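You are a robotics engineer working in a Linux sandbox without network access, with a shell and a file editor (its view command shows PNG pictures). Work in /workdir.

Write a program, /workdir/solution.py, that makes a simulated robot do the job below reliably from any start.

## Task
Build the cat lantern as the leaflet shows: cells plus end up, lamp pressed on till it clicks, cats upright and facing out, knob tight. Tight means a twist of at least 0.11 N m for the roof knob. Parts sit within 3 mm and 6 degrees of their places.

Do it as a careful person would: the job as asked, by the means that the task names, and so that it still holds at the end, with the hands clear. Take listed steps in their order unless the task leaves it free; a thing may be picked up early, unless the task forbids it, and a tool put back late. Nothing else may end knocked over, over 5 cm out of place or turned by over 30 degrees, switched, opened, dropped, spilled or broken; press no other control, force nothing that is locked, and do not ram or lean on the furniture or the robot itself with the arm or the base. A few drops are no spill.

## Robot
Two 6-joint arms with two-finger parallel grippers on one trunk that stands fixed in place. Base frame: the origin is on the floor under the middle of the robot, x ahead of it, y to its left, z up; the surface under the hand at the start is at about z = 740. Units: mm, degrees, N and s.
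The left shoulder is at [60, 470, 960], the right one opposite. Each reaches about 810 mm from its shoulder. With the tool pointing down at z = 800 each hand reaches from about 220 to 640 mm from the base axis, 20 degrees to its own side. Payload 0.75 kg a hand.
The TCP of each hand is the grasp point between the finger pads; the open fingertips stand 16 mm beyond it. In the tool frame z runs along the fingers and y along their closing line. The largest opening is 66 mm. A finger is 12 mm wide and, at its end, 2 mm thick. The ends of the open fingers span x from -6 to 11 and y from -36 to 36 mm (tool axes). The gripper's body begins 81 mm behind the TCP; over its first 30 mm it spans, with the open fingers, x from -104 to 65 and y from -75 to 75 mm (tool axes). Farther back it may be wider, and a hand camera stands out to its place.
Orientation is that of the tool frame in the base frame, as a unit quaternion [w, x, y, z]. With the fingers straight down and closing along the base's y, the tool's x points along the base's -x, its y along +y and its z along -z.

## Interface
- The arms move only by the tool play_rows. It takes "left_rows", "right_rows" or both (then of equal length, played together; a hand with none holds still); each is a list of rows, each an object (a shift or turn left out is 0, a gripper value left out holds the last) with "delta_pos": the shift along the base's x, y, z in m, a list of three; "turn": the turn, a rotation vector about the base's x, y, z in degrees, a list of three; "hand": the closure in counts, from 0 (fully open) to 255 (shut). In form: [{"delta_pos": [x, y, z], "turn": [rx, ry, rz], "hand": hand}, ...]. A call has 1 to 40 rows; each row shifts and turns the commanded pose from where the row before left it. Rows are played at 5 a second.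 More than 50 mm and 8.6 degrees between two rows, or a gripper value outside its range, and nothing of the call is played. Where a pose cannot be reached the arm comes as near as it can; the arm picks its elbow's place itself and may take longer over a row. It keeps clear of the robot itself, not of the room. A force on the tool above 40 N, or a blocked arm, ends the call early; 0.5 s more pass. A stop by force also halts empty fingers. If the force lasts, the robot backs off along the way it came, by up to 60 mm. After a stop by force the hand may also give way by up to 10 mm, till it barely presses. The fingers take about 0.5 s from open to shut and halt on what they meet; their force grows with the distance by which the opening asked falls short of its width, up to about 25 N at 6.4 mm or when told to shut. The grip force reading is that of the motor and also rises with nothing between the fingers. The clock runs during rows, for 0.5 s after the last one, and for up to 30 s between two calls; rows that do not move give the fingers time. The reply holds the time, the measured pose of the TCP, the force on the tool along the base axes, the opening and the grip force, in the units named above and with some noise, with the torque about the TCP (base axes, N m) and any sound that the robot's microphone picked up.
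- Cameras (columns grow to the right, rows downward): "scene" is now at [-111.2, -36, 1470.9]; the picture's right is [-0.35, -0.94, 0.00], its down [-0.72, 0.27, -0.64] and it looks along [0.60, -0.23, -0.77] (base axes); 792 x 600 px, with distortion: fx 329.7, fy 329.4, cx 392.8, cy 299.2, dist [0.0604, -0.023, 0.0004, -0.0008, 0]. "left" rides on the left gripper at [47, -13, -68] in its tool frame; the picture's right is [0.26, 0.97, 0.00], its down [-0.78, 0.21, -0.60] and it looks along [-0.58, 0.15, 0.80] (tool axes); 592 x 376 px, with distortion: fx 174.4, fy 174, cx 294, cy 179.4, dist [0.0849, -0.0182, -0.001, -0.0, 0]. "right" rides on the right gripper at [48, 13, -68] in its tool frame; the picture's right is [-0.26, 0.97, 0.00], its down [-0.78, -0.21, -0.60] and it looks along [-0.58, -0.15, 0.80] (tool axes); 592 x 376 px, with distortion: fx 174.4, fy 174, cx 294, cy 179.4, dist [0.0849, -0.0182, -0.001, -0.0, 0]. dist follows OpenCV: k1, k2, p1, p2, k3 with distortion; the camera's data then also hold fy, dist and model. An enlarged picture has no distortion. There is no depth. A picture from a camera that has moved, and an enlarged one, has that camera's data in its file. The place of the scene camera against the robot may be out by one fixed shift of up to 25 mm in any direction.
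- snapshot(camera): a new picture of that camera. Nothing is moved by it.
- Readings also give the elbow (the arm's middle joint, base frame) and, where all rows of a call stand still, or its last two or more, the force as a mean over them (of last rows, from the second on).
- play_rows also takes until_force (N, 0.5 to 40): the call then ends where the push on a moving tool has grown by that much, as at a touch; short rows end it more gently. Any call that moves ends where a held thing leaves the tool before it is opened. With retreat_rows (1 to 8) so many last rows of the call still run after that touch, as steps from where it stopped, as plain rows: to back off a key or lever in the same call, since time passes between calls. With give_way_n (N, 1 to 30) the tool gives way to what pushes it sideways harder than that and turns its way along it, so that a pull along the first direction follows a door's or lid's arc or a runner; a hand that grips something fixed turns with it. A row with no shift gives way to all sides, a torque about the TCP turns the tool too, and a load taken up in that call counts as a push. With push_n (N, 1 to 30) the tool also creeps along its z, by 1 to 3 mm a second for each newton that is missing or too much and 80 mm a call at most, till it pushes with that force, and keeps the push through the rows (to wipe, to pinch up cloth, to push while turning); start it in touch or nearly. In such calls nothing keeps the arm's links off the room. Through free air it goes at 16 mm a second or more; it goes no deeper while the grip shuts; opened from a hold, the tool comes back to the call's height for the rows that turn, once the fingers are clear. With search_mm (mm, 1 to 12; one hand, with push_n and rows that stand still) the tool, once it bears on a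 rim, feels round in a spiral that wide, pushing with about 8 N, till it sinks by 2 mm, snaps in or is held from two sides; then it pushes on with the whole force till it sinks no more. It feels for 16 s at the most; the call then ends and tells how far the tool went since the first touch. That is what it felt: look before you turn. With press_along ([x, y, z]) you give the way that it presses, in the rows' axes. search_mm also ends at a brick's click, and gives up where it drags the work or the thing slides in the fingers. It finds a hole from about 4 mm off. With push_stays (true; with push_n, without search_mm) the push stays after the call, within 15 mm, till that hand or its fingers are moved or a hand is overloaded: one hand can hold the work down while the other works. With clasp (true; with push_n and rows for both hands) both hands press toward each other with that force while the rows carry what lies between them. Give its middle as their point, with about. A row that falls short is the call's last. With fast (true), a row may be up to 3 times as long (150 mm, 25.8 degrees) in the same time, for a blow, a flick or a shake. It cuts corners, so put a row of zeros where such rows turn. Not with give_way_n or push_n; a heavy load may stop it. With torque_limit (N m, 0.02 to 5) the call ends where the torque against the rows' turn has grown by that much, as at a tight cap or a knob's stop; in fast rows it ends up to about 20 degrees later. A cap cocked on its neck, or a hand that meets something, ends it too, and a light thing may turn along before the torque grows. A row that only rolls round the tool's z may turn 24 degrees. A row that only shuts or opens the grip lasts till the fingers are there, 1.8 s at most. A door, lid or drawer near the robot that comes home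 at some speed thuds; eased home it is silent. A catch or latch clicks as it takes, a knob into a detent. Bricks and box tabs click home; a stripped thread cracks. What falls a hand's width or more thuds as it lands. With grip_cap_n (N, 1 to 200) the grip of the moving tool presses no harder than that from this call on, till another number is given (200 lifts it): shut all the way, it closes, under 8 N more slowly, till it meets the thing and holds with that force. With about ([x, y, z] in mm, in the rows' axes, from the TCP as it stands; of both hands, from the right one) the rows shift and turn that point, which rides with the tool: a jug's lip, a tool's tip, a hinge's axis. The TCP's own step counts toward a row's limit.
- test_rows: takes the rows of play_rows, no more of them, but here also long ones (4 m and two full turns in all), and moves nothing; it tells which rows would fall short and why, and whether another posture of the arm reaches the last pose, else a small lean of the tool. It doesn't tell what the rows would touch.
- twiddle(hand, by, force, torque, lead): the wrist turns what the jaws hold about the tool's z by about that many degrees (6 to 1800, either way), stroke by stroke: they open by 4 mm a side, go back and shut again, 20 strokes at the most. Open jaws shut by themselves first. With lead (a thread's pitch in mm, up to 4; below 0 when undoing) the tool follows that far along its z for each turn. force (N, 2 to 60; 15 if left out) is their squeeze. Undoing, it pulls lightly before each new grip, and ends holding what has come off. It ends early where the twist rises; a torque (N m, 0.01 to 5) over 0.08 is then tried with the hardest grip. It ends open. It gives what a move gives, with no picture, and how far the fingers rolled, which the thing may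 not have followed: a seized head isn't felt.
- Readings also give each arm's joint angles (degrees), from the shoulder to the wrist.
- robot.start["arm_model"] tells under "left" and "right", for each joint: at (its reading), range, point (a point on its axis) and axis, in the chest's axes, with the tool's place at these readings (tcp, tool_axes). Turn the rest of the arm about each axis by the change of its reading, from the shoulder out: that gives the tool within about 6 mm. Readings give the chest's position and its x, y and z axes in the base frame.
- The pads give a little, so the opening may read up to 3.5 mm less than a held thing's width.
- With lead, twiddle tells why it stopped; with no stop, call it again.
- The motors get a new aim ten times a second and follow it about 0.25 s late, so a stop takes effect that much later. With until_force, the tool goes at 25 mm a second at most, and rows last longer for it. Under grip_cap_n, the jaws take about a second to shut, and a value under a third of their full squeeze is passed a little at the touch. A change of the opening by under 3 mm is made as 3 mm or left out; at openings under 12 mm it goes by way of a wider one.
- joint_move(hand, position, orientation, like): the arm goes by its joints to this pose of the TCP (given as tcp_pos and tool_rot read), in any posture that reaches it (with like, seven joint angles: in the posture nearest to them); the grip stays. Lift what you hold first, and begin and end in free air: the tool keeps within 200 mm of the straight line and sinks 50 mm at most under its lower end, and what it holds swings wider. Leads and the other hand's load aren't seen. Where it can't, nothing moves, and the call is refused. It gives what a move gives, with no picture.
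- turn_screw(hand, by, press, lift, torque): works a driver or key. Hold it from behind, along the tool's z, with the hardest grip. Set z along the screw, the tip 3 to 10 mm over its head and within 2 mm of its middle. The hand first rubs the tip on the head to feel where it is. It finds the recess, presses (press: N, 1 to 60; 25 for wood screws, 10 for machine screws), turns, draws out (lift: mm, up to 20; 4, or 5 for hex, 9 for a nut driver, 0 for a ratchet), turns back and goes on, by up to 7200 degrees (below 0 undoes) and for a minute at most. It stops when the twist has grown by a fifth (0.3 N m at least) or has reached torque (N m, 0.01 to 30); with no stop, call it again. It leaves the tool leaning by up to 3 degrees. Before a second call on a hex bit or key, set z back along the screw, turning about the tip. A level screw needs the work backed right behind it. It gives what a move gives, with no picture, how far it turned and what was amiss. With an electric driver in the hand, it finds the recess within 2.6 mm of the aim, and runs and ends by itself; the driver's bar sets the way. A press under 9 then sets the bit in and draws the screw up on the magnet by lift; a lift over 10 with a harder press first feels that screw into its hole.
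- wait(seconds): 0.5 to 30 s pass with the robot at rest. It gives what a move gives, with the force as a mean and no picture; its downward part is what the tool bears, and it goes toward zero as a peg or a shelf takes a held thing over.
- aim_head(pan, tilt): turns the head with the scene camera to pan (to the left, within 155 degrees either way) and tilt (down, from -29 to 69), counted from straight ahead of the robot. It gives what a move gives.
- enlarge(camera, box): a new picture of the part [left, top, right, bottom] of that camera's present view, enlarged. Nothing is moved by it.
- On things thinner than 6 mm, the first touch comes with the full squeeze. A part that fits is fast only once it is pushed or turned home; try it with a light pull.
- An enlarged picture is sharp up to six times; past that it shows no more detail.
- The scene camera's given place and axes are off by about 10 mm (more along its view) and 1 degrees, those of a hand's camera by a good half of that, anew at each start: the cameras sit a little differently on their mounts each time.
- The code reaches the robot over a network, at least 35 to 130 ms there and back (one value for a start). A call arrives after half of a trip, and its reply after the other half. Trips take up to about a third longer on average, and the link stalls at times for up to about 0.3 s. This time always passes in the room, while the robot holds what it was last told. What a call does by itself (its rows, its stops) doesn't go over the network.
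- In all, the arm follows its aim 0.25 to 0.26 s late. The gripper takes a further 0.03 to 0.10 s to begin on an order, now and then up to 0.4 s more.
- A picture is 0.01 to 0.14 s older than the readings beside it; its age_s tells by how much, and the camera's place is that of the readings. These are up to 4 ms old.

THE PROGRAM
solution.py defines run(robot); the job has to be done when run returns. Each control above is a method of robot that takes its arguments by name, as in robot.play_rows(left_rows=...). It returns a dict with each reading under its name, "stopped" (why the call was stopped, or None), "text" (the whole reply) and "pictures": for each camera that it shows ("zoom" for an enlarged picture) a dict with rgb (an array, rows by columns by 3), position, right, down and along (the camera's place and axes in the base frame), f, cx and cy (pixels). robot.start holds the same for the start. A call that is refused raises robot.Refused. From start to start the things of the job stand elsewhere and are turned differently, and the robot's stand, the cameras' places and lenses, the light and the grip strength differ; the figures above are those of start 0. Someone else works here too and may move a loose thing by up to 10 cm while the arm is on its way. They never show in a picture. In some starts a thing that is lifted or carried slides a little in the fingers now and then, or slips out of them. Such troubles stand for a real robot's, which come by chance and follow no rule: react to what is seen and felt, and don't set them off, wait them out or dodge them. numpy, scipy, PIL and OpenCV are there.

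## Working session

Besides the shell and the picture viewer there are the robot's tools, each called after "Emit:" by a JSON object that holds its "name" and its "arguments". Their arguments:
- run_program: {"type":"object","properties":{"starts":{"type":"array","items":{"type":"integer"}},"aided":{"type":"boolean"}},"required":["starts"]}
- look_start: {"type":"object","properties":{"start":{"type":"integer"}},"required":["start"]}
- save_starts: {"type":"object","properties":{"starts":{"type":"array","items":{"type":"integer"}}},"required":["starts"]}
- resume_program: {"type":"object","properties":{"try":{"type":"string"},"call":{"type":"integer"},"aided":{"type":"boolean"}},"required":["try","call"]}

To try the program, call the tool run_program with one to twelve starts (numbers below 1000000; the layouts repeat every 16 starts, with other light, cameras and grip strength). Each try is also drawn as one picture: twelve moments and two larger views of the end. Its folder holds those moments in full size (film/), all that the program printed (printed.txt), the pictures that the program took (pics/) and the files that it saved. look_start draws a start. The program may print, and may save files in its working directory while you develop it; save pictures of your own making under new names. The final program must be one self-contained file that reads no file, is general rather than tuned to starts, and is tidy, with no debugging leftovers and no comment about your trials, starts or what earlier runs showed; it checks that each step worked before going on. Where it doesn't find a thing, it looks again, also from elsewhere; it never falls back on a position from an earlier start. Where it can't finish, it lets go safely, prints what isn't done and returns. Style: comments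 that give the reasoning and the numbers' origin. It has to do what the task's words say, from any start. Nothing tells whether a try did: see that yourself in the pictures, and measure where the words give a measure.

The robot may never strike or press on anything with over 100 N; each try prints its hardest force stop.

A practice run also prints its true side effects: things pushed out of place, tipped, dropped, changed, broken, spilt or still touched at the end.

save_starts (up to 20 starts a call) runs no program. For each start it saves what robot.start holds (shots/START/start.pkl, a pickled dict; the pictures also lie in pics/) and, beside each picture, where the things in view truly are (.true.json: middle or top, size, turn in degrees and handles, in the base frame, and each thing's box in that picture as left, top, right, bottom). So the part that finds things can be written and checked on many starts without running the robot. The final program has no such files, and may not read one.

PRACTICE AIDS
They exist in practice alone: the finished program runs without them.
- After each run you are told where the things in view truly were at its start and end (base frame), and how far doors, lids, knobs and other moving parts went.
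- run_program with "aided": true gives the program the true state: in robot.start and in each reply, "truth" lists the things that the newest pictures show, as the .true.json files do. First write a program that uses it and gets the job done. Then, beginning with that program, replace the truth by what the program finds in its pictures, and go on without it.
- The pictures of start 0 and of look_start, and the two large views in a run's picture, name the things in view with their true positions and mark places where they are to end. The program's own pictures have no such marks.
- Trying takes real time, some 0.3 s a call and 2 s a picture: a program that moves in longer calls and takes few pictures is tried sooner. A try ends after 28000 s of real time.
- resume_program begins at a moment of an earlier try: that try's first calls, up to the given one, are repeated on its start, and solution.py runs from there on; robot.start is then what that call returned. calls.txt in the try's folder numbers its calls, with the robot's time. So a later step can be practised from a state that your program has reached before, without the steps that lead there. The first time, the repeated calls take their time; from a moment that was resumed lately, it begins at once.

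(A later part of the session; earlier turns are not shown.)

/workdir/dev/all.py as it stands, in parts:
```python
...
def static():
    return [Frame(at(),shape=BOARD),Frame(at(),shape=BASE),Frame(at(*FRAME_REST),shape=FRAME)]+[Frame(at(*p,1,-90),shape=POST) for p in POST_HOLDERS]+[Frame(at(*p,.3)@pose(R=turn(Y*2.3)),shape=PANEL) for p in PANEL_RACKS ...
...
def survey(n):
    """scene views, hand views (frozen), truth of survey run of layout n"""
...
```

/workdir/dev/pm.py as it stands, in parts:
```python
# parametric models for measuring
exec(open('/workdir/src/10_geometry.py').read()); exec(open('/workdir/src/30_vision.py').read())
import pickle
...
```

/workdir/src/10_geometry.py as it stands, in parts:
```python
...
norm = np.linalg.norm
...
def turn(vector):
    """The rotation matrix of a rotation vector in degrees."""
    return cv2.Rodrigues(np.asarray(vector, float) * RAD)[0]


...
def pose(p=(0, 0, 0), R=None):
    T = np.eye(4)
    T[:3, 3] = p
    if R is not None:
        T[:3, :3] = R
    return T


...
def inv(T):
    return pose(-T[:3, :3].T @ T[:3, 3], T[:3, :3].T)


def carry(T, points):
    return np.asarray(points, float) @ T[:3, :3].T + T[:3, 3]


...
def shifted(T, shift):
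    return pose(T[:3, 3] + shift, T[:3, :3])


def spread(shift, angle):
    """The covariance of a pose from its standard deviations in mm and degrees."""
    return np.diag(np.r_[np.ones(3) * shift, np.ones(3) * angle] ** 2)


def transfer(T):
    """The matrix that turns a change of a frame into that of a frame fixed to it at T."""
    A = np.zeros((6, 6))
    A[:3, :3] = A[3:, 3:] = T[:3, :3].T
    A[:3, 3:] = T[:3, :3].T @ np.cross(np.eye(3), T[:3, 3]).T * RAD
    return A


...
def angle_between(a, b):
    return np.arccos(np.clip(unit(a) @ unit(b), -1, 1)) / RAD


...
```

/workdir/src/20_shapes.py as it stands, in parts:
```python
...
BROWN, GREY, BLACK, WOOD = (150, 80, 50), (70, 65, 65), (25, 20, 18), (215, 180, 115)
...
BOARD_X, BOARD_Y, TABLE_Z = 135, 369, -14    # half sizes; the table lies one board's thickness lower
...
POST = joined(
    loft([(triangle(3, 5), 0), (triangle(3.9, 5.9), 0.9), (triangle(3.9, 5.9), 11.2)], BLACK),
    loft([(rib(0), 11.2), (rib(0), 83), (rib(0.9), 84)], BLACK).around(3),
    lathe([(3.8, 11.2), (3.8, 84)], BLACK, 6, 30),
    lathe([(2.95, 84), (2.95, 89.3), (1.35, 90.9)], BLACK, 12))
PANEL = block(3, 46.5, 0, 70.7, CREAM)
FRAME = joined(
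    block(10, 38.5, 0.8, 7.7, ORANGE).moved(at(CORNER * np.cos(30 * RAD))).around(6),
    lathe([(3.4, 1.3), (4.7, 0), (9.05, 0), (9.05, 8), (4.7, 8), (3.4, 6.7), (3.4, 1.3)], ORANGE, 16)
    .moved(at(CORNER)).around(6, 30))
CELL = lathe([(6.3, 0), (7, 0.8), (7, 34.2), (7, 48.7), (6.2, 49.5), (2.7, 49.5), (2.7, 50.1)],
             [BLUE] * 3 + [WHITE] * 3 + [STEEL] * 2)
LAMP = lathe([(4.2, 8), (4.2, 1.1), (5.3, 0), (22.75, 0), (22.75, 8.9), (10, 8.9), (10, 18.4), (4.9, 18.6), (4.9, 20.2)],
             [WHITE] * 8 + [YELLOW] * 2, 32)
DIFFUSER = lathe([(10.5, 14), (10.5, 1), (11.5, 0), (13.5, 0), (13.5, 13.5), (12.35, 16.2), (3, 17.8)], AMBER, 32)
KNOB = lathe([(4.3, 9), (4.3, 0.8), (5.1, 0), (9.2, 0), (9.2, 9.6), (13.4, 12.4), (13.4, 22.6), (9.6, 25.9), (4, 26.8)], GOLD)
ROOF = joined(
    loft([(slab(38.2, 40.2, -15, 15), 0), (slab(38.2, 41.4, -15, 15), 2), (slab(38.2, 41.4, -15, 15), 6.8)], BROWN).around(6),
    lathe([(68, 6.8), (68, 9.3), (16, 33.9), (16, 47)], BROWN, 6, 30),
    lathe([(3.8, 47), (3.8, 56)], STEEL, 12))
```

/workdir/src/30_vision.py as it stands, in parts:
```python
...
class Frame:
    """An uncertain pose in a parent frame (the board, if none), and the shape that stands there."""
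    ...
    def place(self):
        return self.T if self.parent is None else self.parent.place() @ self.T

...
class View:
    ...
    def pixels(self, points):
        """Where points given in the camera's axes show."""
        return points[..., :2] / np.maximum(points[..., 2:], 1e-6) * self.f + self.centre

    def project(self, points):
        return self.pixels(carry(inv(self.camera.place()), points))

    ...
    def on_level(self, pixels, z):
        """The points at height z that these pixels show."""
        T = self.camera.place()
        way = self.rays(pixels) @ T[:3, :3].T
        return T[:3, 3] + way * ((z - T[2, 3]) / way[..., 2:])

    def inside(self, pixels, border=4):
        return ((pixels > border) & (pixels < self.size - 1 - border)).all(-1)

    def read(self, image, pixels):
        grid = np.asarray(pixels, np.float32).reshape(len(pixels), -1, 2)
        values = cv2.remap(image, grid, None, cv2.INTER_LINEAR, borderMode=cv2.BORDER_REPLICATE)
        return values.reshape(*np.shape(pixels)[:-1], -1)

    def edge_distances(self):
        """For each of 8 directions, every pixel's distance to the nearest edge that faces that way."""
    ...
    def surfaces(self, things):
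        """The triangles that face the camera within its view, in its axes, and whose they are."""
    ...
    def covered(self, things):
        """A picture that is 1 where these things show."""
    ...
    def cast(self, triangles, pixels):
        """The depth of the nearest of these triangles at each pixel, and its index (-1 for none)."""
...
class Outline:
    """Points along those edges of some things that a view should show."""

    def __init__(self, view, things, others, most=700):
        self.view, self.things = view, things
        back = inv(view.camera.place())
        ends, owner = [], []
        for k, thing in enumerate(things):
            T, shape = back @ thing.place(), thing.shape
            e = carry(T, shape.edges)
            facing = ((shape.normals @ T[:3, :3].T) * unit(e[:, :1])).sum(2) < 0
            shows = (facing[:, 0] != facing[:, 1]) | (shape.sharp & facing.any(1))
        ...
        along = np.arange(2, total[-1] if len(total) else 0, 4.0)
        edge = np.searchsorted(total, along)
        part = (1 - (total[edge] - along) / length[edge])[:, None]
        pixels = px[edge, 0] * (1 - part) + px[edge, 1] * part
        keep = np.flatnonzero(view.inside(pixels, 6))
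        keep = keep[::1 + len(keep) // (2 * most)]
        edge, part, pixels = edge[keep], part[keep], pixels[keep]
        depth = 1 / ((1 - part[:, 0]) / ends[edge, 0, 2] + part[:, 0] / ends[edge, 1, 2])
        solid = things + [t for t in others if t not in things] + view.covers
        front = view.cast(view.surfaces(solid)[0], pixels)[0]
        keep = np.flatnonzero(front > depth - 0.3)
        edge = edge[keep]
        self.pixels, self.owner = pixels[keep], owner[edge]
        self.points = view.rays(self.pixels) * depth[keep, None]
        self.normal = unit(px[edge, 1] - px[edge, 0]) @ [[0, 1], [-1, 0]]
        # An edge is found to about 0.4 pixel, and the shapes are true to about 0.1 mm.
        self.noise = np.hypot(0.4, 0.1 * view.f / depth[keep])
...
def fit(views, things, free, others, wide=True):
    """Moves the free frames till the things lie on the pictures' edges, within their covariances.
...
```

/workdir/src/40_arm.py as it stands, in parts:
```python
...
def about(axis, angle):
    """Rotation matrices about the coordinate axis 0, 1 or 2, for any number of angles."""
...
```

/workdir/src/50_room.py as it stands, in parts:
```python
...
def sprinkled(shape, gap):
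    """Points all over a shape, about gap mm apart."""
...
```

View /workdir/pics/a.png

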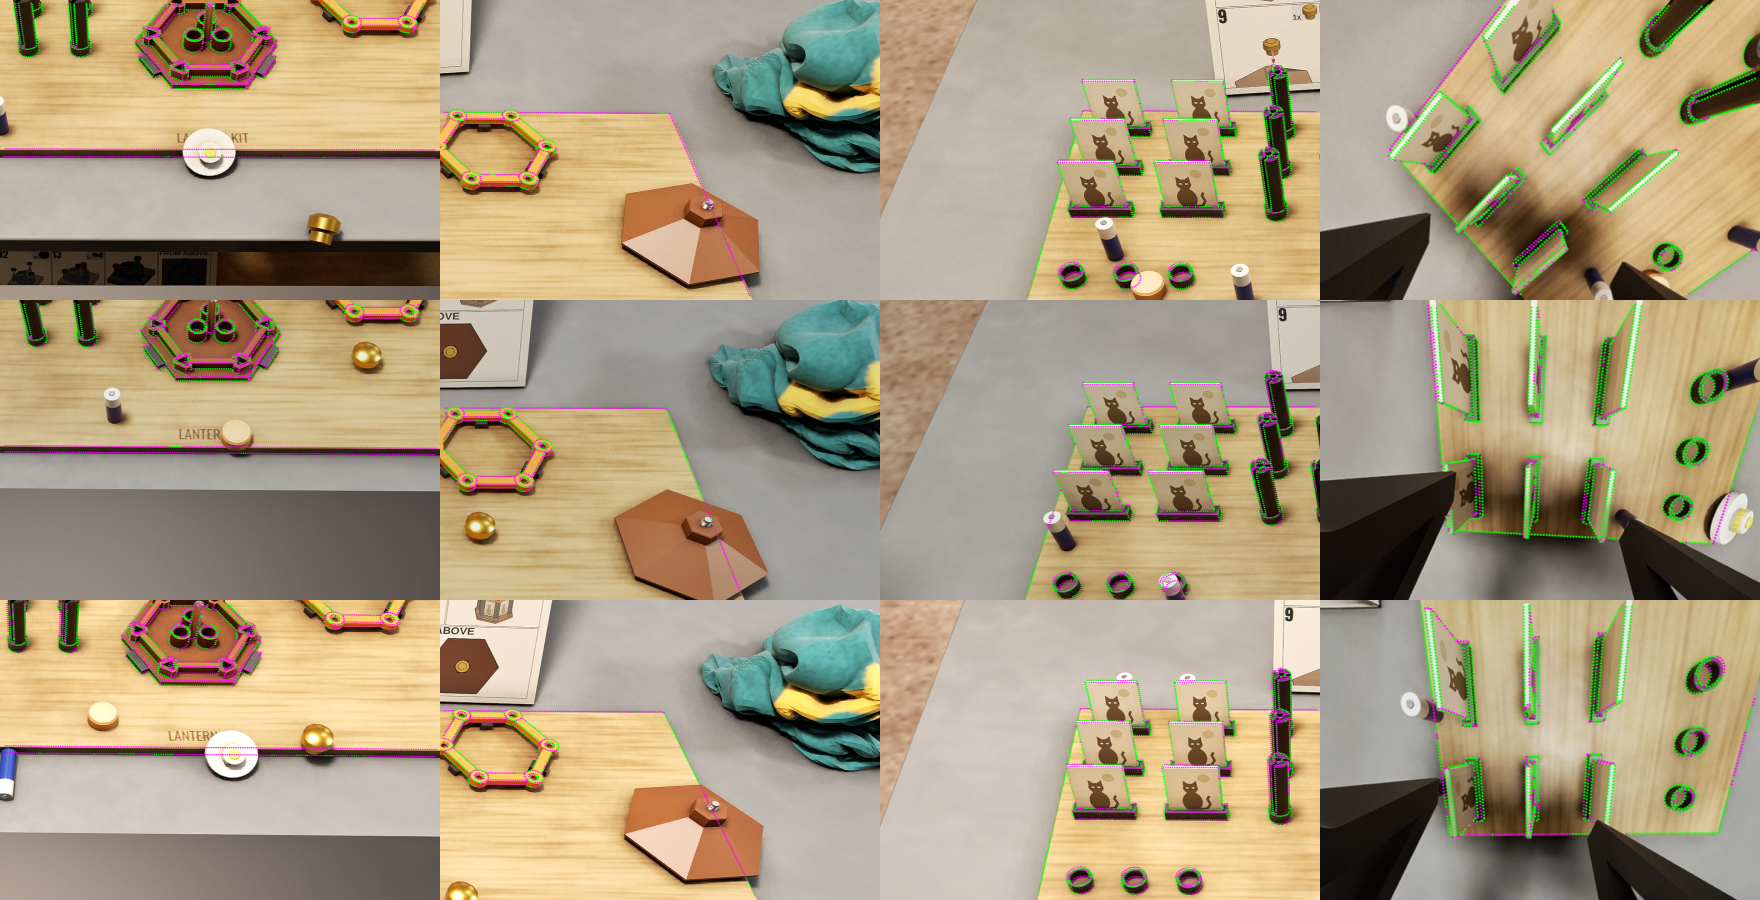

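```bash
cd /workdir && cat > src/55_finding.py <<'E'
# ---------------------------------------------------------------- finding loose parts
# Edges that no known thing explains mark the spots.  There each way that a part can lie is
# tried against the edges, and the best guesses are fitted and checked for their colours.

SEARCHED = (-250, 165, -480, 540)     # the table's near part, from its edge to the leaflet: x, x, y, y


def doubt_at(part, shift, angle):
    """A part's covariance from deviations along and about the board's axes, at the part's middle."""
    J = transfer(inv(pose(part.middle())) @ part.place())
    return J @ spread(shift, angle) @ J.T


def sightings(views, part, most=3):
    """The views that show a part largest."""
    sizes = [v.f / carry(inv(v.camera.place()), part.middle())[2] * v.inside(v.project(part.middle()), -10) for v in views]
    return [views[k] for k in np.argsort(sizes)[::-1][:most] if sizes[k] > 0]


def tint(view, known):
    """The light's colour in a view, as logarithms: the board's wood shows it."""
    spots = np.stack(np.meshgrid(np.arange(8, view.size[0], 16), np.arange(8, view.size[1], 16)), -1).reshape(-1, 2)
    triangles, owners = view.surfaces(known + view.covers)
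    index = view.cast(triangles, spots)[1]
    wood = (index >= 0) & (owners[index] == [0, 0])[:, 0] & np.all(np.abs(view.on_level(spots, 0)) < [BOARD_X, BOARD_Y, 1], 1)
    if wood.sum() < 20:
        return np.zeros(3)
    return np.log(np.percentile(view.read(view.smooth, spots[wood]), 60, axis=0) + 12) - np.log(np.array(WOOD) + 12)


def colours_seen(view, part, others):
    """The colours that a part should have on a grid of pixels over it, and those that the picture has."""
    corners = view.project(carry(part.place(), part.points[::5]))
    grid = np.linspace(corners.min(0), corners.max(0), 22)
    spots = np.stack(np.meshgrid(*grid.T), -1).reshape(-1, 2)
    spots = spots[view.inside(spots)]
    triangles, owners = view.surfaces([part] + [t for t in others if t is not part] + view.covers)
    index = view.cast(triangles, spots)[1]
    mine = (index >= 0) & (owners[index, 0] == 0) if len(owners) else np.zeros(len(spots), bool)
    if not mine.any():
        return np.zeros((2, 0, 3))
    return part.shape.colours[owners[index[mine], 1]], view.read(view.smooth, spots[mine])


def stray_spots(view, known):
    """Pixels round which a view has many edges that the known things do not explain."""
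    view.edge_distances()
    explained = cv2.dilate(view.covered(view.covers), np.ones((9, 9), np.uint8))
    for spot in np.round(Outline(view, known, [], most=20000).pixels).astype(int):
        cv2.circle(explained, tuple(spot.tolist()), 4, 1, -1)
    v, u = np.nonzero(view.found & (explained == 0))
    slope = norm(np.hypot(view.gx[v, u], view.gy[v, u]), axis=1)
    ground = view.on_level(np.c_[u, v], 10)
    mm = carry(inv(view.camera.place()), ground)[:, 2] / view.f
    x0, x1, y0, y1 = SEARCHED
    length = np.histogram2d(ground[:, 0], ground[:, 1], [np.arange(x0, x1 + 40, 3), np.arange(y0, y1, 3)],
                            weights=np.clip(mm, 0, 1.5) * slope / (slope + 8 * view.faint))[0]
    length = cv2.GaussianBlur(length.astype(np.float32), (0, 0), 2.7) * 46
    i, j = np.nonzero((length == cv2.dilate(length, np.ones((7, 7)))) & (length > 5))
    best = np.argsort(-length[i, j])[:25]
    return view.project(np.c_[x0 + 3 * i + 1.5, y0 + 3 * j + 1.5, np.full(len(i), 10)][best])


def guesses(kind, view, spot):
    """The ways that a part of this kind can lie under a pixel: level, or leaning on the board's edge."""
    for R in kind.rests:
        for level, lean in ((0, 0), (TABLE_Z, 0), (TABLE_Z, 15), (TABLE_Z, 30)):
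            turned = (kind.points - kind.shape.middle) @ R.T
            middle = view.on_level(spot, level - turned[:, 2].min())
            beyond = np.abs(middle[:2]) - [BOARD_X, BOARD_Y]
            if lean:
                sides = np.flatnonzero((np.abs(beyond) < 15) & (beyond.max() < 15) & (R[2, 2] > 0.9))
                tilts = [turn(np.cross(Z, np.eye(3)[k] * np.sign(middle[k])) * lean) for k in sides]
            else:
                tilts = [np.eye(3)] if (beyond.max() > -5 if level else beyond.max() < 12) else []
            for tilt in tilts:
                middle = view.on_level(spot, level - (turned @ tilt[2]).min())
                part = Part(kind, pose(middle, tilt @ R) @ pose(-kind.shape.middle))
                part.cov = doubt_at(part, (2, 2, 2 if lean else 0.3), (6, 6, 6) if lean else (0.7, 0.7, 6))
                yield part


def slid_to_edges(part, view):
    """Slides a guess over the table to where its outline fits best; returns how much that stands out."""
    outline = Outline(view, [part], [], most=45, whole=True)
    if len(outline.pixels) < 12:
        return 0
    middle = part.middle()
    scale = view.f / carry(inv(view.camera.place()), middle)[2]
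    step = max(1, round(1.1 * scale))
    reach = int(min(0.7 * part.shape.radius + 4, 26) * scale / step)
    offsets = np.arange(-reach, reach + 1) * step
    way = np.round(np.arctan2(outline.normal[:, 1], outline.normal[:, 0]) * 8 / np.pi).astype(int) % 8
    u, v = (np.clip(outline.pixels[:, k, None].astype(int) + offsets, 0, view.size[k] - 1) for k in (0, 1))
    near = view.edge_distances()[way[:, None, None], v[:, :, None], u[:, None]] / max(1.3, 1.1 * scale)
    score = (1 / (1 + near * near)).mean(0)
    i, j = np.unravel_index(score.argmax(), score.shape)
    part.T = shifted(part.T, view.on_level(view.project(middle) + offsets[[j, i]], middle[2]) - middle)
    return score.max() - score.mean()
E
cat > src/52_parts.py <<'E'
# ---------------------------------------------------------------- the kinds of parts

class Kind:
    """A shape, how often it repeats in a turn about its z, and the ways that it can lie."""

    def __init__(self, name, shape, folds, rests):
        self.name, self.shape, self.folds = name, shape, folds
        self.points = sprinkled(shape, 3)
        self.rests = [about(2, yaw) @ about(1, tilt) for tilt, yaws in rests for yaw in yaws]


class Part(Frame):
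    def __init__(self, kind, T):
        super().__init__(T, shape=kind.shape)
        self.kind, self.points = kind, kind.points

    def middle(self):
        return carry(self.place(), self.shape.middle)


CELLS = Kind('cell', CELL, 24, [(0, [0]), (90, range(0, 360, 15))])
LAMPS = Kind('lamp', LAMP, 24, [(0, [0]), (147, range(0, 360, 30))])
DIFFUSERS = Kind('diffuser', DIFFUSER, 24, [(0, [0]), (180, [0]), (90, range(0, 360, 20))])
POSTS = Kind('post', POST, 3, [(90, range(0, 360, 10))])
PANELS = Kind('panel', PANEL, 1, [(90, range(0, 360, 10)), (-90, range(0, 360, 10))])
FRAMES = Kind('top frame', FRAME, 6, [(0, range(0, 60, 5))])
ROOFS = Kind('roof', ROOF, 6, [(0, range(0, 60, 5))])
KNOBS = Kind('knob', KNOB, 24, [(0, [0]), (180, [0]), (90, range(0, 360, 20))])
E
python - <<'E'
s=open('src/30_vision.py').read()
s=s.replace("def __init__(self, view, things, others, most=700):","def __init__(self, view, things, others, most=700, whole=False):")
s=s.replace("solid = things + [t for t in others if t not in things] + view.covers","solid = things if whole else things + [t for t in others if t not in things] + view.covers")
open('src/30_vision.py','w').write(s)
E
cd dev && cat > d1.py <<'E'
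from all import *
def refine(S,known):
    eye=Frame(S[0].camera.T); J=transfer(eye.T); eye.cov=J@spread(1.5,.5)@J.T
    for v in S: v.camera=eye
    return fit(S,known,[eye],[],wide=False)
def label(n):
    S,H,tr,L=survey(n); known=static(); t=time.time()
    r=refine(S,known); refine(S,known)
    spots=[(v,s) for v in S for s in stray_spots(v,known)]; t1=time.time()
    out=[]
    for kind,cnt in((ROOFS,1),(LAMPS,1),(CELLS,3),(KNOBS,1),(DIFFUSERS,1)):
        c=[]
        for v,s in spots:
            g=[(slid_to_edges(p,v),p) for p in guesses(kind,v,s)]
            c+=sorted(g,key=lambda x:-x[0])[:2]
        c.sort(key=lambda x:-x[0]); res=[]
        for sc,p in c[:8+4*cnt]:
            vs=sightings(S,p,1)+sightings(H,p,2); a,k,_=fit(vs,[p],[p],known); res.append((a,k,sc,p))
        res.sort(key=lambda x:-x[0]); kept=[]
        for r in res:
            if all(norm(r[3].middle()-q[3].middle())>14 for q in kept): kept.append(r)
        print(n,kind.name,' | '.join('%.2f/%d/%.2f %s t%.0f'%(a,k,sc,np.round(p.middle()).astype(int),angle_between(p.T[:3,2],Z)) for a,k,sc,p in kept[:cnt+1]))
        out+=[(kind.name,q[3].T,q[0]) for q in kept[:cnt]]
    print(len(spots),'spots %.1f %.1f'%(t1-t,time.time()-t1),flush=True)
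    return out
if __name__=='__main__':
    for n in map(int,sys.argv[1:]): pickle.dump(label(n),open('lab%d.pkl'%n,'wb'))
E
python d1.py 1
```

```text
1 roof 0.88/307/0.49 [-121 -161   29] t0 | 0.42/188/0.33 [  66 -181   28] t0
1 lamp 0.80/288/0.68 [-84 185  10] t0 | 0.36/167/0.41 [187 127  -2] t147
1 cell 0.85/158/0.60 [-132  396   -7] t90 | 0.84/216/0.66 [-31 214  25] t0 | 0.79/282/0.62 [-55 280  25] t0 | 0.40/130/0.49 [226 124  -7] t90
1 knob 0.84/134/0.56 [-146  121   -1] t12 | 0.55/144/0.58 [-44 418  -1] t0
1 diffuser 0.73/279/0.65 [-40 420  -5] t179 | 0.61/140/0.51 [-146  121    3] t23
150 spots 1.1 22.8
```

```bash
cd /workdir/dev && export OMP_NUM_THREADS=1 OPENBLAS_NUM_THREADS=1; (python d1.py 0 2 3 4 5 6 7 > d1a.txt &  python d1.py 8 9 10 11 12 13 14 15 > d1b.txt; wait); cat d1a.txt d1b.txt | grep -v spots | sed 's/  */ /g; s/\[ /[/g' | awk -F'|' '{ if ($0 ~ /cell/) print $0; else print $1 "|" substr($2,1,6)}'
```

```text
0 roof 0.84/430/0.46 [-119 -290 29] t0 | 0.57/
0 lamp 0.53/261/0.58 [-134 255 -2] t147 | 0.42/
0 cell 0.92/24/0.44 [28 -44 7] t90 | 0.75/271/0.58 [-52 307 25] t0 | 0.73/33/0.48 [50 -212 7] t90 | 0.72/179/0.67 [-128 338 25] t0
0 knob 0.87/85/0.54 [-31 -131 13] t0 | 0.61/
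0 diffuser 0.88/191/0.70 [-92 28 9] t0 | 0.53/
2 roof 0.81/701/0.56 [-44 -363 29] t0 | 0.48/
2 lamp 0.74/116/0.60 [-104 37 10] t0 | 0.35/
2 cell 0.82/186/0.59 [-94 396 -7] t89 | 0.80/333/0.61 [-60 224 25] t0 | 0.79/282/0.59 [-48 303 25] t0 | 0.53/15/0.43 [156 177 11] t0
2 knob 0.82/154/0.60 [-66 -106 13] t1 | 0.51/
2 diffuser 0.89/194/0.69 [-56 144 9] t0 | 0.62/
3 roof 0.83/543/0.46 [-106 -301 29] t0 | 0.42/
3 lamp 0.65/345/0.72 [-140 34 -3] t147 | 0.41/
3 cell 0.88/24/0.46 [40 -37 7] t90 | 0.77/328/0.54 [-37 270 25] t0 | 0.75/218/0.61 [-162 362 -7] t90 | 0.73/264/0.60 [-105 344 25] t0
3 knob 0.58/200/0.40 [-75 122 14] t0 | 0.46/
3 diffuser 0.79/154/0.61 [-194 -91 -1] t89 | 0.68/
4 roof 0.80/695/0.55 [-45 -333 29] t0 | 0.34/
4 lamp 0.75/270/0.70 [-135 5 -2] t147 | 0.48/
4 cell 0.81/199/0.54 [-112 190 25] t0 | 0.79/251/0.55 [-60 305 25] t0 | 0.30/186/0.45 [-248 204 -7] t90 | 0.30/160/0.47 [-248 162 -7] t90
4 knob 0.41/152/0.49 [-103 270 13] t0 | 0.37/
4 diffuser 0.90/171/0.70 [-101 270 9] t0 | 0.50/
5 roof 0.79/614/0.59 [31 -340 29] t0 | 0.40/
5 lamp 0.83/477/0.52 [-103 152 10] t0 | 0.23/
5 cell 0.70/266/0.57 [-53 299 25] t0 | 0.65/157/0.65 [-143 350 11] t0 | 0.45/163/0.66 [-150 347 25] t0 | 0.34/114/0.59 [-10 138 7] t90
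5 knob 0.71/89/0.46 [-92 -49 13] t0 | 0.67/
5 diffuser 0.93/80/0.75 [-45 -144 9] t0 | 0.44/
6 roof 0.88/524/0.60 [-101 -327 28] t0 | 0.43/
6 lamp 0.86/409/0.69 [-85 185 10] t0 | 0.35/
6 cell 0.74/155/0.69 [-113 378 11] t1 | 0.71/101/0.60 [138 140 7] t90 | 0.68/186/0.52 [-108 264 25] t1 | 0.64/356/0.60 [-42 323 25] t0
6 knob 0.89/47/0.56 [-103 53 13] t0 | 0.85/
6 diffuser 0.97/87/0.69 [-97 52 9] t0 | 0.62/
7 roof 0.68/319/0.52 [-86 -189 28] t0 | 0.37/
7 lamp 0.70/357/0.62 [-104 73 10] t1 | 0.56/
7 cell 0.84/189/0.59 [-161 171 -7] t90 | 0.82/171/0.65 [-41 283 25] t0 | 0.74/184/0.68 [-114 378 11] t0 | 0.56/80/0.52 [52 247 7] t90
7 knob 0.74/98/0.52 [-117 -55 13] t0 | 0.71/
7 diffuser 0.87/128/0.75 [-91 14 8] t0 | 0.71/
8 roof 0.46/189/0.35 [66 -178 28] t0 | 0.40/
8 lamp 0.79/406/0.61 [-100 213 11] t0 | 0.27/
8 cell 0.79/169/0.63 [-160 17 -7] t90 | 0.77/228/0.62 [-66 314 25] t0 | 0.73/226/0.53 [-41 398 -7] t89 | 0.60/91/0.49 [51 248 7] t90
8 knob 0.83/136/0.59 [-84 -260 13] t0 | 0.52/
8 diffuser 0.90/98/0.73 [-92 -195 9] t0 | 0.46/
9 roof 0.85/484/0.54 [-105 -289 29] t0 | 0.39/
9 lamp 0.66/251/0.56 [-136 364 -2] t146 | 0.30/
9 cell 0.80/306/0.62 [-72 235 25] t0 | 0.79/287/0.61 [-47 289 25] t0 | 0.57/23/0.49 [50 171 25] t0 | 0.55/78/0.49 [50 325 7] t90
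9 knob 0.82/87/0.56 [-55 -133 13] t0 | 0.41/
9 diffuser 0.89/161/0.64 [-48 127 9] t0 | 0.59/
10 roof 0.77/651/0.60 [-55 -334 29] t0 | 0.54/
10 lamp 0.72/251/0.56 [-137 344 -2] t146 | 0.40/
10 cell 0.84/121/0.63 [-103 91 25] t1 | 0.84/208/0.63 [-41 347 25] t0 | 0.82/204/0.70 [-106 239 25] t0 | 0.57/104/0.48 [51 248 7] t90
10 knob 0.79/85/0.56 [-37 -146 13] t0 | 0.23/
10 diffuser 0.50/101/0.45 [-32 -148 9] t0 | 0.44/
11 roof 0.73/690/0.68 [-45 -336 29] t0 | 0.32/
11 lamp 0.60/370/0.62 [-139 -23 -2] t147 | 0.51/
11 cell 0.79/122/0.53 [-161 179 -7] t90 | 0.75/36/0.47 [140 172 25] t0 | 0.57/51/0.41 [-172 532 -7] t90 | 0.53/91/0.49 [101 138 7] t90
11 knob 0.85/148/0.60 [-132 -97 13] t0 | 0.38/
11 diffuser 0.91/107/0.77 [-103 92 8] t0 | 0.58/
12 roof 0.89/520/0.48 [-105 -331 29] t0 | 0.49/
12 lamp 0.76/306/0.64 [-105 89 10] t0 | 0.31/
12 cell 0.95/22/0.44 [29 -43 7] t90 | 0.77/205/0.59 [-43 283 25] t0 | 0.71/83/0.44 [-35 -154 7] t90 | 0.71/206/0.57 [-109 -41 25] t0
12 knob 0.86/153/0.55 [-11 -270 13] t0 | 0.67/
12 diffuser 0.92/77/0.47 [-26 -116 9] t0 | 0.44/
13 roof 0.89/364/0.39 [-124 -225 29] t0 | 0.41/
13 lamp 0.86/334/0.59 [-59 115 10] t1 | 0.44/
13 cell 0.85/222/0.60 [-66 188 25] t0 | 0.77/201/0.66 [-90 379 11] t0 | 0.63/46/0.57 [205 167 -7] t90 | 0.61/70/0.49 [205 149 -7] t90
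13 knob 0.67/183/0.57 [-99 18 13] t0 | 0.49/
13 diffuser 0.66/131/0.63 [-110 -56 9] t0 | 0.37/
14 roof 0.83/496/0.52 [-118 -313 29] t0 | 0.31/
14 lamp 0.84/312/0.56 [-135 182 11] t1 | 0.49/
14 cell 0.68/226/0.48 [-129 301 25] t0 | 0.66/176/0.64 [-128 241 25] t1 | 0.65/190/0.53 [-43 395 -7] t90 | 0.45/112/0.50 [92 138 7] t90
14 knob 0.81/132/0.45 [-9 -263 14] t0 | 0.78/
14 diffuser 0.84/129/0.70 [-119 -85 8] t1 | 0.61/
15 roof 0.53/324/0.29 [-2 0 28] t1 | 0.21/
15 lamp 0.71/337/0.65 [-121 -81 10] t1 | 0.34/
15 cell 0.83/172/0.61 [-78 174 25] t0 | 0.75/268/0.59 [-34 324 25] t0 | 0.75/313/0.54 [-72 91 25] t0 | 0.29/261/0.62 [-113 22 7] t90
15 knob 0.65/165/0.50 [-110 19 13] t0 | 0.51/
15 diffuser 0.93/76/0.74 [-17 -119 9] t0 | 0.39/
```

```bash
cd /workdir && ls -la . src dev keep && wc -l src/*.py && cat build.py
```

```text
.:
total 116
drwxr-xr-x  9 agent agent  4096 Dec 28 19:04 .
drwxr-xr-x 22 root  root   4096 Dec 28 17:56 ..
-rw-r--r--  1 agent agent   561 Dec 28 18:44 build.py
drwxr-xr-x  2 agent agent  4096 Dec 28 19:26 dev
drwxr-xr-x 19 agent agent  4096 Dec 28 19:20 keep
-rw-r--r--  1 agent agent   580 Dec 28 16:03 mont.py
-rw-r--r--  1 agent agent   850 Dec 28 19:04 ov.py
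drwxr-xr-x  2 agent agent  4096 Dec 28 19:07 pics
drwxr-xr-x 26 agent agent  4096 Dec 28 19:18 runs
drwxr-xr-x 18 agent agent  4096 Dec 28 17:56 shots
-rw-r--r--  1 agent agent   516 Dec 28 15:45 show_truth.py
-rw-r--r--  1 agent agent 56300 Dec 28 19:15 solution.py
drwxr-xr-x  2 agent agent  4096 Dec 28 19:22 src
drwxr-xr-x  3 agent agent  4096 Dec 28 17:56 start0

dev:
total 1408
drwxr-xr-x 2 agent agent   4096 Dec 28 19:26 .
drwxr-xr-x 9 agent agent   4096 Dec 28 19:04 ..
-rw-r--r-- 1 agent agent    422 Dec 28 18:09 a1.py
-rw-r--r-- 1 agent agent   1149 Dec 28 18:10 a2.py
-rw-r--r-- 1 agent agent   2241 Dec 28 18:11 a3.py
-rw-r--r-- 1 agent agent   1284 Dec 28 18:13 a4.py
-rw-r--r-- 1 agent agent    269 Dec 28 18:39 a5.py
-rw-r--r-- 1 agent agent   1730 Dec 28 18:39 a6.py
-rw-r--r-- 1 agent agent   3006 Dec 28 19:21 all.py
-rw-r--r-- 1 agent agent   1524 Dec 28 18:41 arms.pkl
-rw-r--r-- 1 agent agent    464 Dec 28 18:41 b1.py
-rw-r--r-- 1 agent agent    974 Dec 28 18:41 b2.py
-rw-r--r-- 1 agent agent    611 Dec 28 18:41 b3.py
-rw-r--r-- 1 agent agent   1149 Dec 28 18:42 b4.py
-rw-r--r-- 1 agent agent   1543 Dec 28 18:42 b5.py
-rw-r--r-- 1 agent agent    299 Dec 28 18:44 b6.py
-rw-r--r-- 1 agent agent    486 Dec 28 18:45 b7.py
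-rw-r--r-- 1 agent agent    370 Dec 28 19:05 b8.py
-rw-r--r-- 1 agent agent    421 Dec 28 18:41 bund.py
-rw-r--r-- 1 agent agent   2771 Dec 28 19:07 bundle.py
-rw-r--r-- 1 agent agent   4806 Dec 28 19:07 c1.py
-rw-r--r-- 1 agent agent 964166 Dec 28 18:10 cal.pkl
-rw-r--r-- 1 agent agent   1445 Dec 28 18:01 cams.pkl
-rw-r--r-- 1 agent agent   1361 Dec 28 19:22 d1.py
-rw-r--r-- 1 agent agent   3272 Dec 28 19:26 d1a.txt
-rw-r--r-- 1 agent agent   3749 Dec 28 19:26 d1b.txt
-rw-r--r-- 1 agent agent   2080 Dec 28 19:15 harness.py
-rw-r--r-- 1 agent agent 237735 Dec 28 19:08 j1.pkl
-rw-r--r-- 1 agent agent   1329 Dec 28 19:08 j1.py
-rw-r--r-- 1 agent agent   3981 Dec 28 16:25 k.py
-rw-r--r-- 1 agent agent   1873 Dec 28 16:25 kin0.py
-rw-r--r-- 1 agent agent   1443 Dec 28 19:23 lab0.pkl
-rw-r--r-- 1 agent agent   1443 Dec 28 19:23 lab1.pkl
-rw-r--r-- 1 agent agent   1443 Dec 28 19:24 lab10.pkl
-rw-r--r-- 1 agent agent   1443 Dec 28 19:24 lab11.pkl
-rw-r--r-- 1 agent agent   1443 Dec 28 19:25 lab12.pkl
-rw-r--r-- 1 agent agent   1443 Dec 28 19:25 lab13.pkl
-rw-r--r-- 1 agent agent   1443 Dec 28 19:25 lab14.pkl
-rw-r--r-- 1 agent agent   1443 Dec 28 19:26 lab15.pkl
-rw-r--r-- 1 agent agent   1443 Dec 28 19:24 lab2.pkl
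-rw-r--r-- 1 agent agent   1443 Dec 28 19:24 lab3.pkl
-rw-r--r-- 1 agent agent   1443 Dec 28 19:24 lab4.pkl
-rw-r--r-- 1 agent agent   1443 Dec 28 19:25 lab5.pkl
-rw-r--r-- 1 agent agent   1443 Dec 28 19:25 lab6.pkl
-rw-r--r-- 1 agent agent   1443 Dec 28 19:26 lab7.pkl
-rw-r--r-- 1 agent agent   1443 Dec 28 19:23 lab8.pkl
-rw-r--r-- 1 agent agent   1443 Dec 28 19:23 lab9.pkl
-rw-r--r-- 1 agent agent    660 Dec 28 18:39 ld.py
-rw-r--r-- 1 agent agent    819 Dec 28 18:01 m1.py
-rw-r--r-- 1 agent agent   1063 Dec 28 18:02 m2.py
-rw-r--r-- 1 agent agent    822 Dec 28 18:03 m3.py
-rw-r--r-- 1 agent agent    969 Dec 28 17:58 meas.py
-rw-r--r-- 1 agent agent   3176 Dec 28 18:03 p1.pkl
-rw-r--r-- 1 agent agent   4572 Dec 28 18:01 pm.py
-rw-r--r-- 1 agent agent   2108 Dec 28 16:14 x0.py
-rw-r--r-- 1 agent agent   3834 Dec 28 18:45 x1.py
-rw-r--r-- 1 agent agent   1519 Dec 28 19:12 x2.py

keep:
total 76
drwxr-xr-x 19 agent agent 4096 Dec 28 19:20 .
drwxr-xr-x  9 agent agent 4096 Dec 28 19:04 ..
drwxr-xr-x  4 agent agent 4096 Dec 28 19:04 007_start10
drwxr-xr-x  4 agent agent 4096 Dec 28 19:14 008_start16
drwxr-xr-x  4 agent agent 4096 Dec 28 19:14 008_start17
drwxr-xr-x  4 agent agent 4096 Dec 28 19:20 009_start18
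drwxr-xr-x  4 agent agent 4096 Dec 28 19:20 009_start19
drwxr-xr-x  4 agent agent 4096 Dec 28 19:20 009_start20
drwxr-xr-x  4 agent agent 4096 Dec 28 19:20 009_start21
drwxr-xr-x  4 agent agent 4096 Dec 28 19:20 009_start22
drwxr-xr-x  4 agent agent 4096 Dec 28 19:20 009_start23
drwxr-xr-x  4 agent agent 4096 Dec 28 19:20 009_start24
drwxr-xr-x  4 agent agent 4096 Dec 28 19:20 010_start25
drwxr-xr-x  4 agent agent 4096 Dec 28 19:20 010_start26
drwxr-xr-x  4 agent agent 4096 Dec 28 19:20 010_start27
drwxr-xr-x  4 agent agent 4096 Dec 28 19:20 010_start28
drwxr-xr-x  4 agent agent 4096 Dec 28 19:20 010_start29
drwxr-xr-x  4 agent agent 4096 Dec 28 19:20 010_start30
drwxr-xr-x  4 agent agent 4096 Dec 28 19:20 010_start31

src:
total 88
drwxr-xr-x 2 agent agent  4096 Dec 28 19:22 .
drwxr-xr-x 9 agent agent  4096 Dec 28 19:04 ..
-rw-r--r-- 1 agent agent  5108 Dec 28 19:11 10_geometry.py
-rw-r--r-- 1 agent agent  4289 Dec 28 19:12 20_shapes.py
-rw-r--r-- 1 agent agent  1468 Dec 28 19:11 25_gripper.py
-rw-r--r-- 1 agent agent 14367 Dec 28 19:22 30_vision.py
-rw-r--r-- 1 agent agent  3377 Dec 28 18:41 35_plan_view.py
-rw-r--r-- 1 agent agent  3147 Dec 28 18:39 40_arm.py
-rw-r--r-- 1 agent agent  8190 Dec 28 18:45 45_hand.py
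-rw-r--r-- 1 agent agent  3161 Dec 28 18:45 50_room.py
-rw-r--r-- 1 agent agent  1240 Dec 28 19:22 52_parts.py
-rw-r--r-- 1 agent agent  5570 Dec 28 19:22 55_finding.py
-rw-r--r-- 1 agent agent 10008 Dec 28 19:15 60_bench.py
  157 src/10_geometry.py
   66 src/20_shapes.py
   23 src/25_gripper.py
  274 src/30_vision.py
   64 src/35_plan_view.py
   63 src/40_arm.py
  165 src/45_hand.py
   63 src/50_room.py
   28 src/52_parts.py
   99 src/55_finding.py
  184 src/60_bench.py
 1186 total
import glob,sys,re
# build.py            -> final solution.py
# build.py dev [file] -> with the logging harness (and an experiment that redefines run)
src='\n\n'.join(open(f).read() for f in sorted(glob.glob('/workdir/src/*.py')))
if len(sys.argv)>1:
    src=re.sub(r'(?m)^(\s*)#dbg ',r'\1',src)
    for f in sys.argv[2:]: src+='\n'+open(f).read()
    src+=open('/workdir/dev/harness.py').read()
else:
    src=re.sub(r'(?m)^\s*#dbg .*\n','',src)
compile(src,'solution.py','exec')
open('/workdir/solution.py','w').write(src); print(len(src.split('\n')),'lines')
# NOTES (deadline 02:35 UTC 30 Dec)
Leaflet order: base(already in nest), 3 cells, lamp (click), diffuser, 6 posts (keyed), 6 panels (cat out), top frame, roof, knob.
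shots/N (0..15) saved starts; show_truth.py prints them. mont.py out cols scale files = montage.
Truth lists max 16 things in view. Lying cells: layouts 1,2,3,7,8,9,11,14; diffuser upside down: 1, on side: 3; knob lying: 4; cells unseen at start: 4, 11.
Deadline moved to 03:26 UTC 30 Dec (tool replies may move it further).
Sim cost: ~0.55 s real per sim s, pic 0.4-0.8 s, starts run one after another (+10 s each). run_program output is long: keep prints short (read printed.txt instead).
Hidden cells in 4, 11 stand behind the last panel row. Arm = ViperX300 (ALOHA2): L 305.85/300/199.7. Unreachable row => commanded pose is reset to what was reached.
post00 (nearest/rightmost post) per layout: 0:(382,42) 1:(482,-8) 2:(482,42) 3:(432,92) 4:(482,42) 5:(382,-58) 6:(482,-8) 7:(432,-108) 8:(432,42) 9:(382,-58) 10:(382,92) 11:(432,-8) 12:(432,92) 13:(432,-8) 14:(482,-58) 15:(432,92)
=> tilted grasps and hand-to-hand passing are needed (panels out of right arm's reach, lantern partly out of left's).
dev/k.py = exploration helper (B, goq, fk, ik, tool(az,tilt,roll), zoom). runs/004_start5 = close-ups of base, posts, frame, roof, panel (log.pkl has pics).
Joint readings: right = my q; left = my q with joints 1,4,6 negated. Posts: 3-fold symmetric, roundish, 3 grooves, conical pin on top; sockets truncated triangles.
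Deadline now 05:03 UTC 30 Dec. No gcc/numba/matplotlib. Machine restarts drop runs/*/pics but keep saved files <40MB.
Plan: src/*.py concatenated by build.py into solution.py. World frame = lantern base centre on board top. Model-based edge fitting (meshes), online arm calibration.
```

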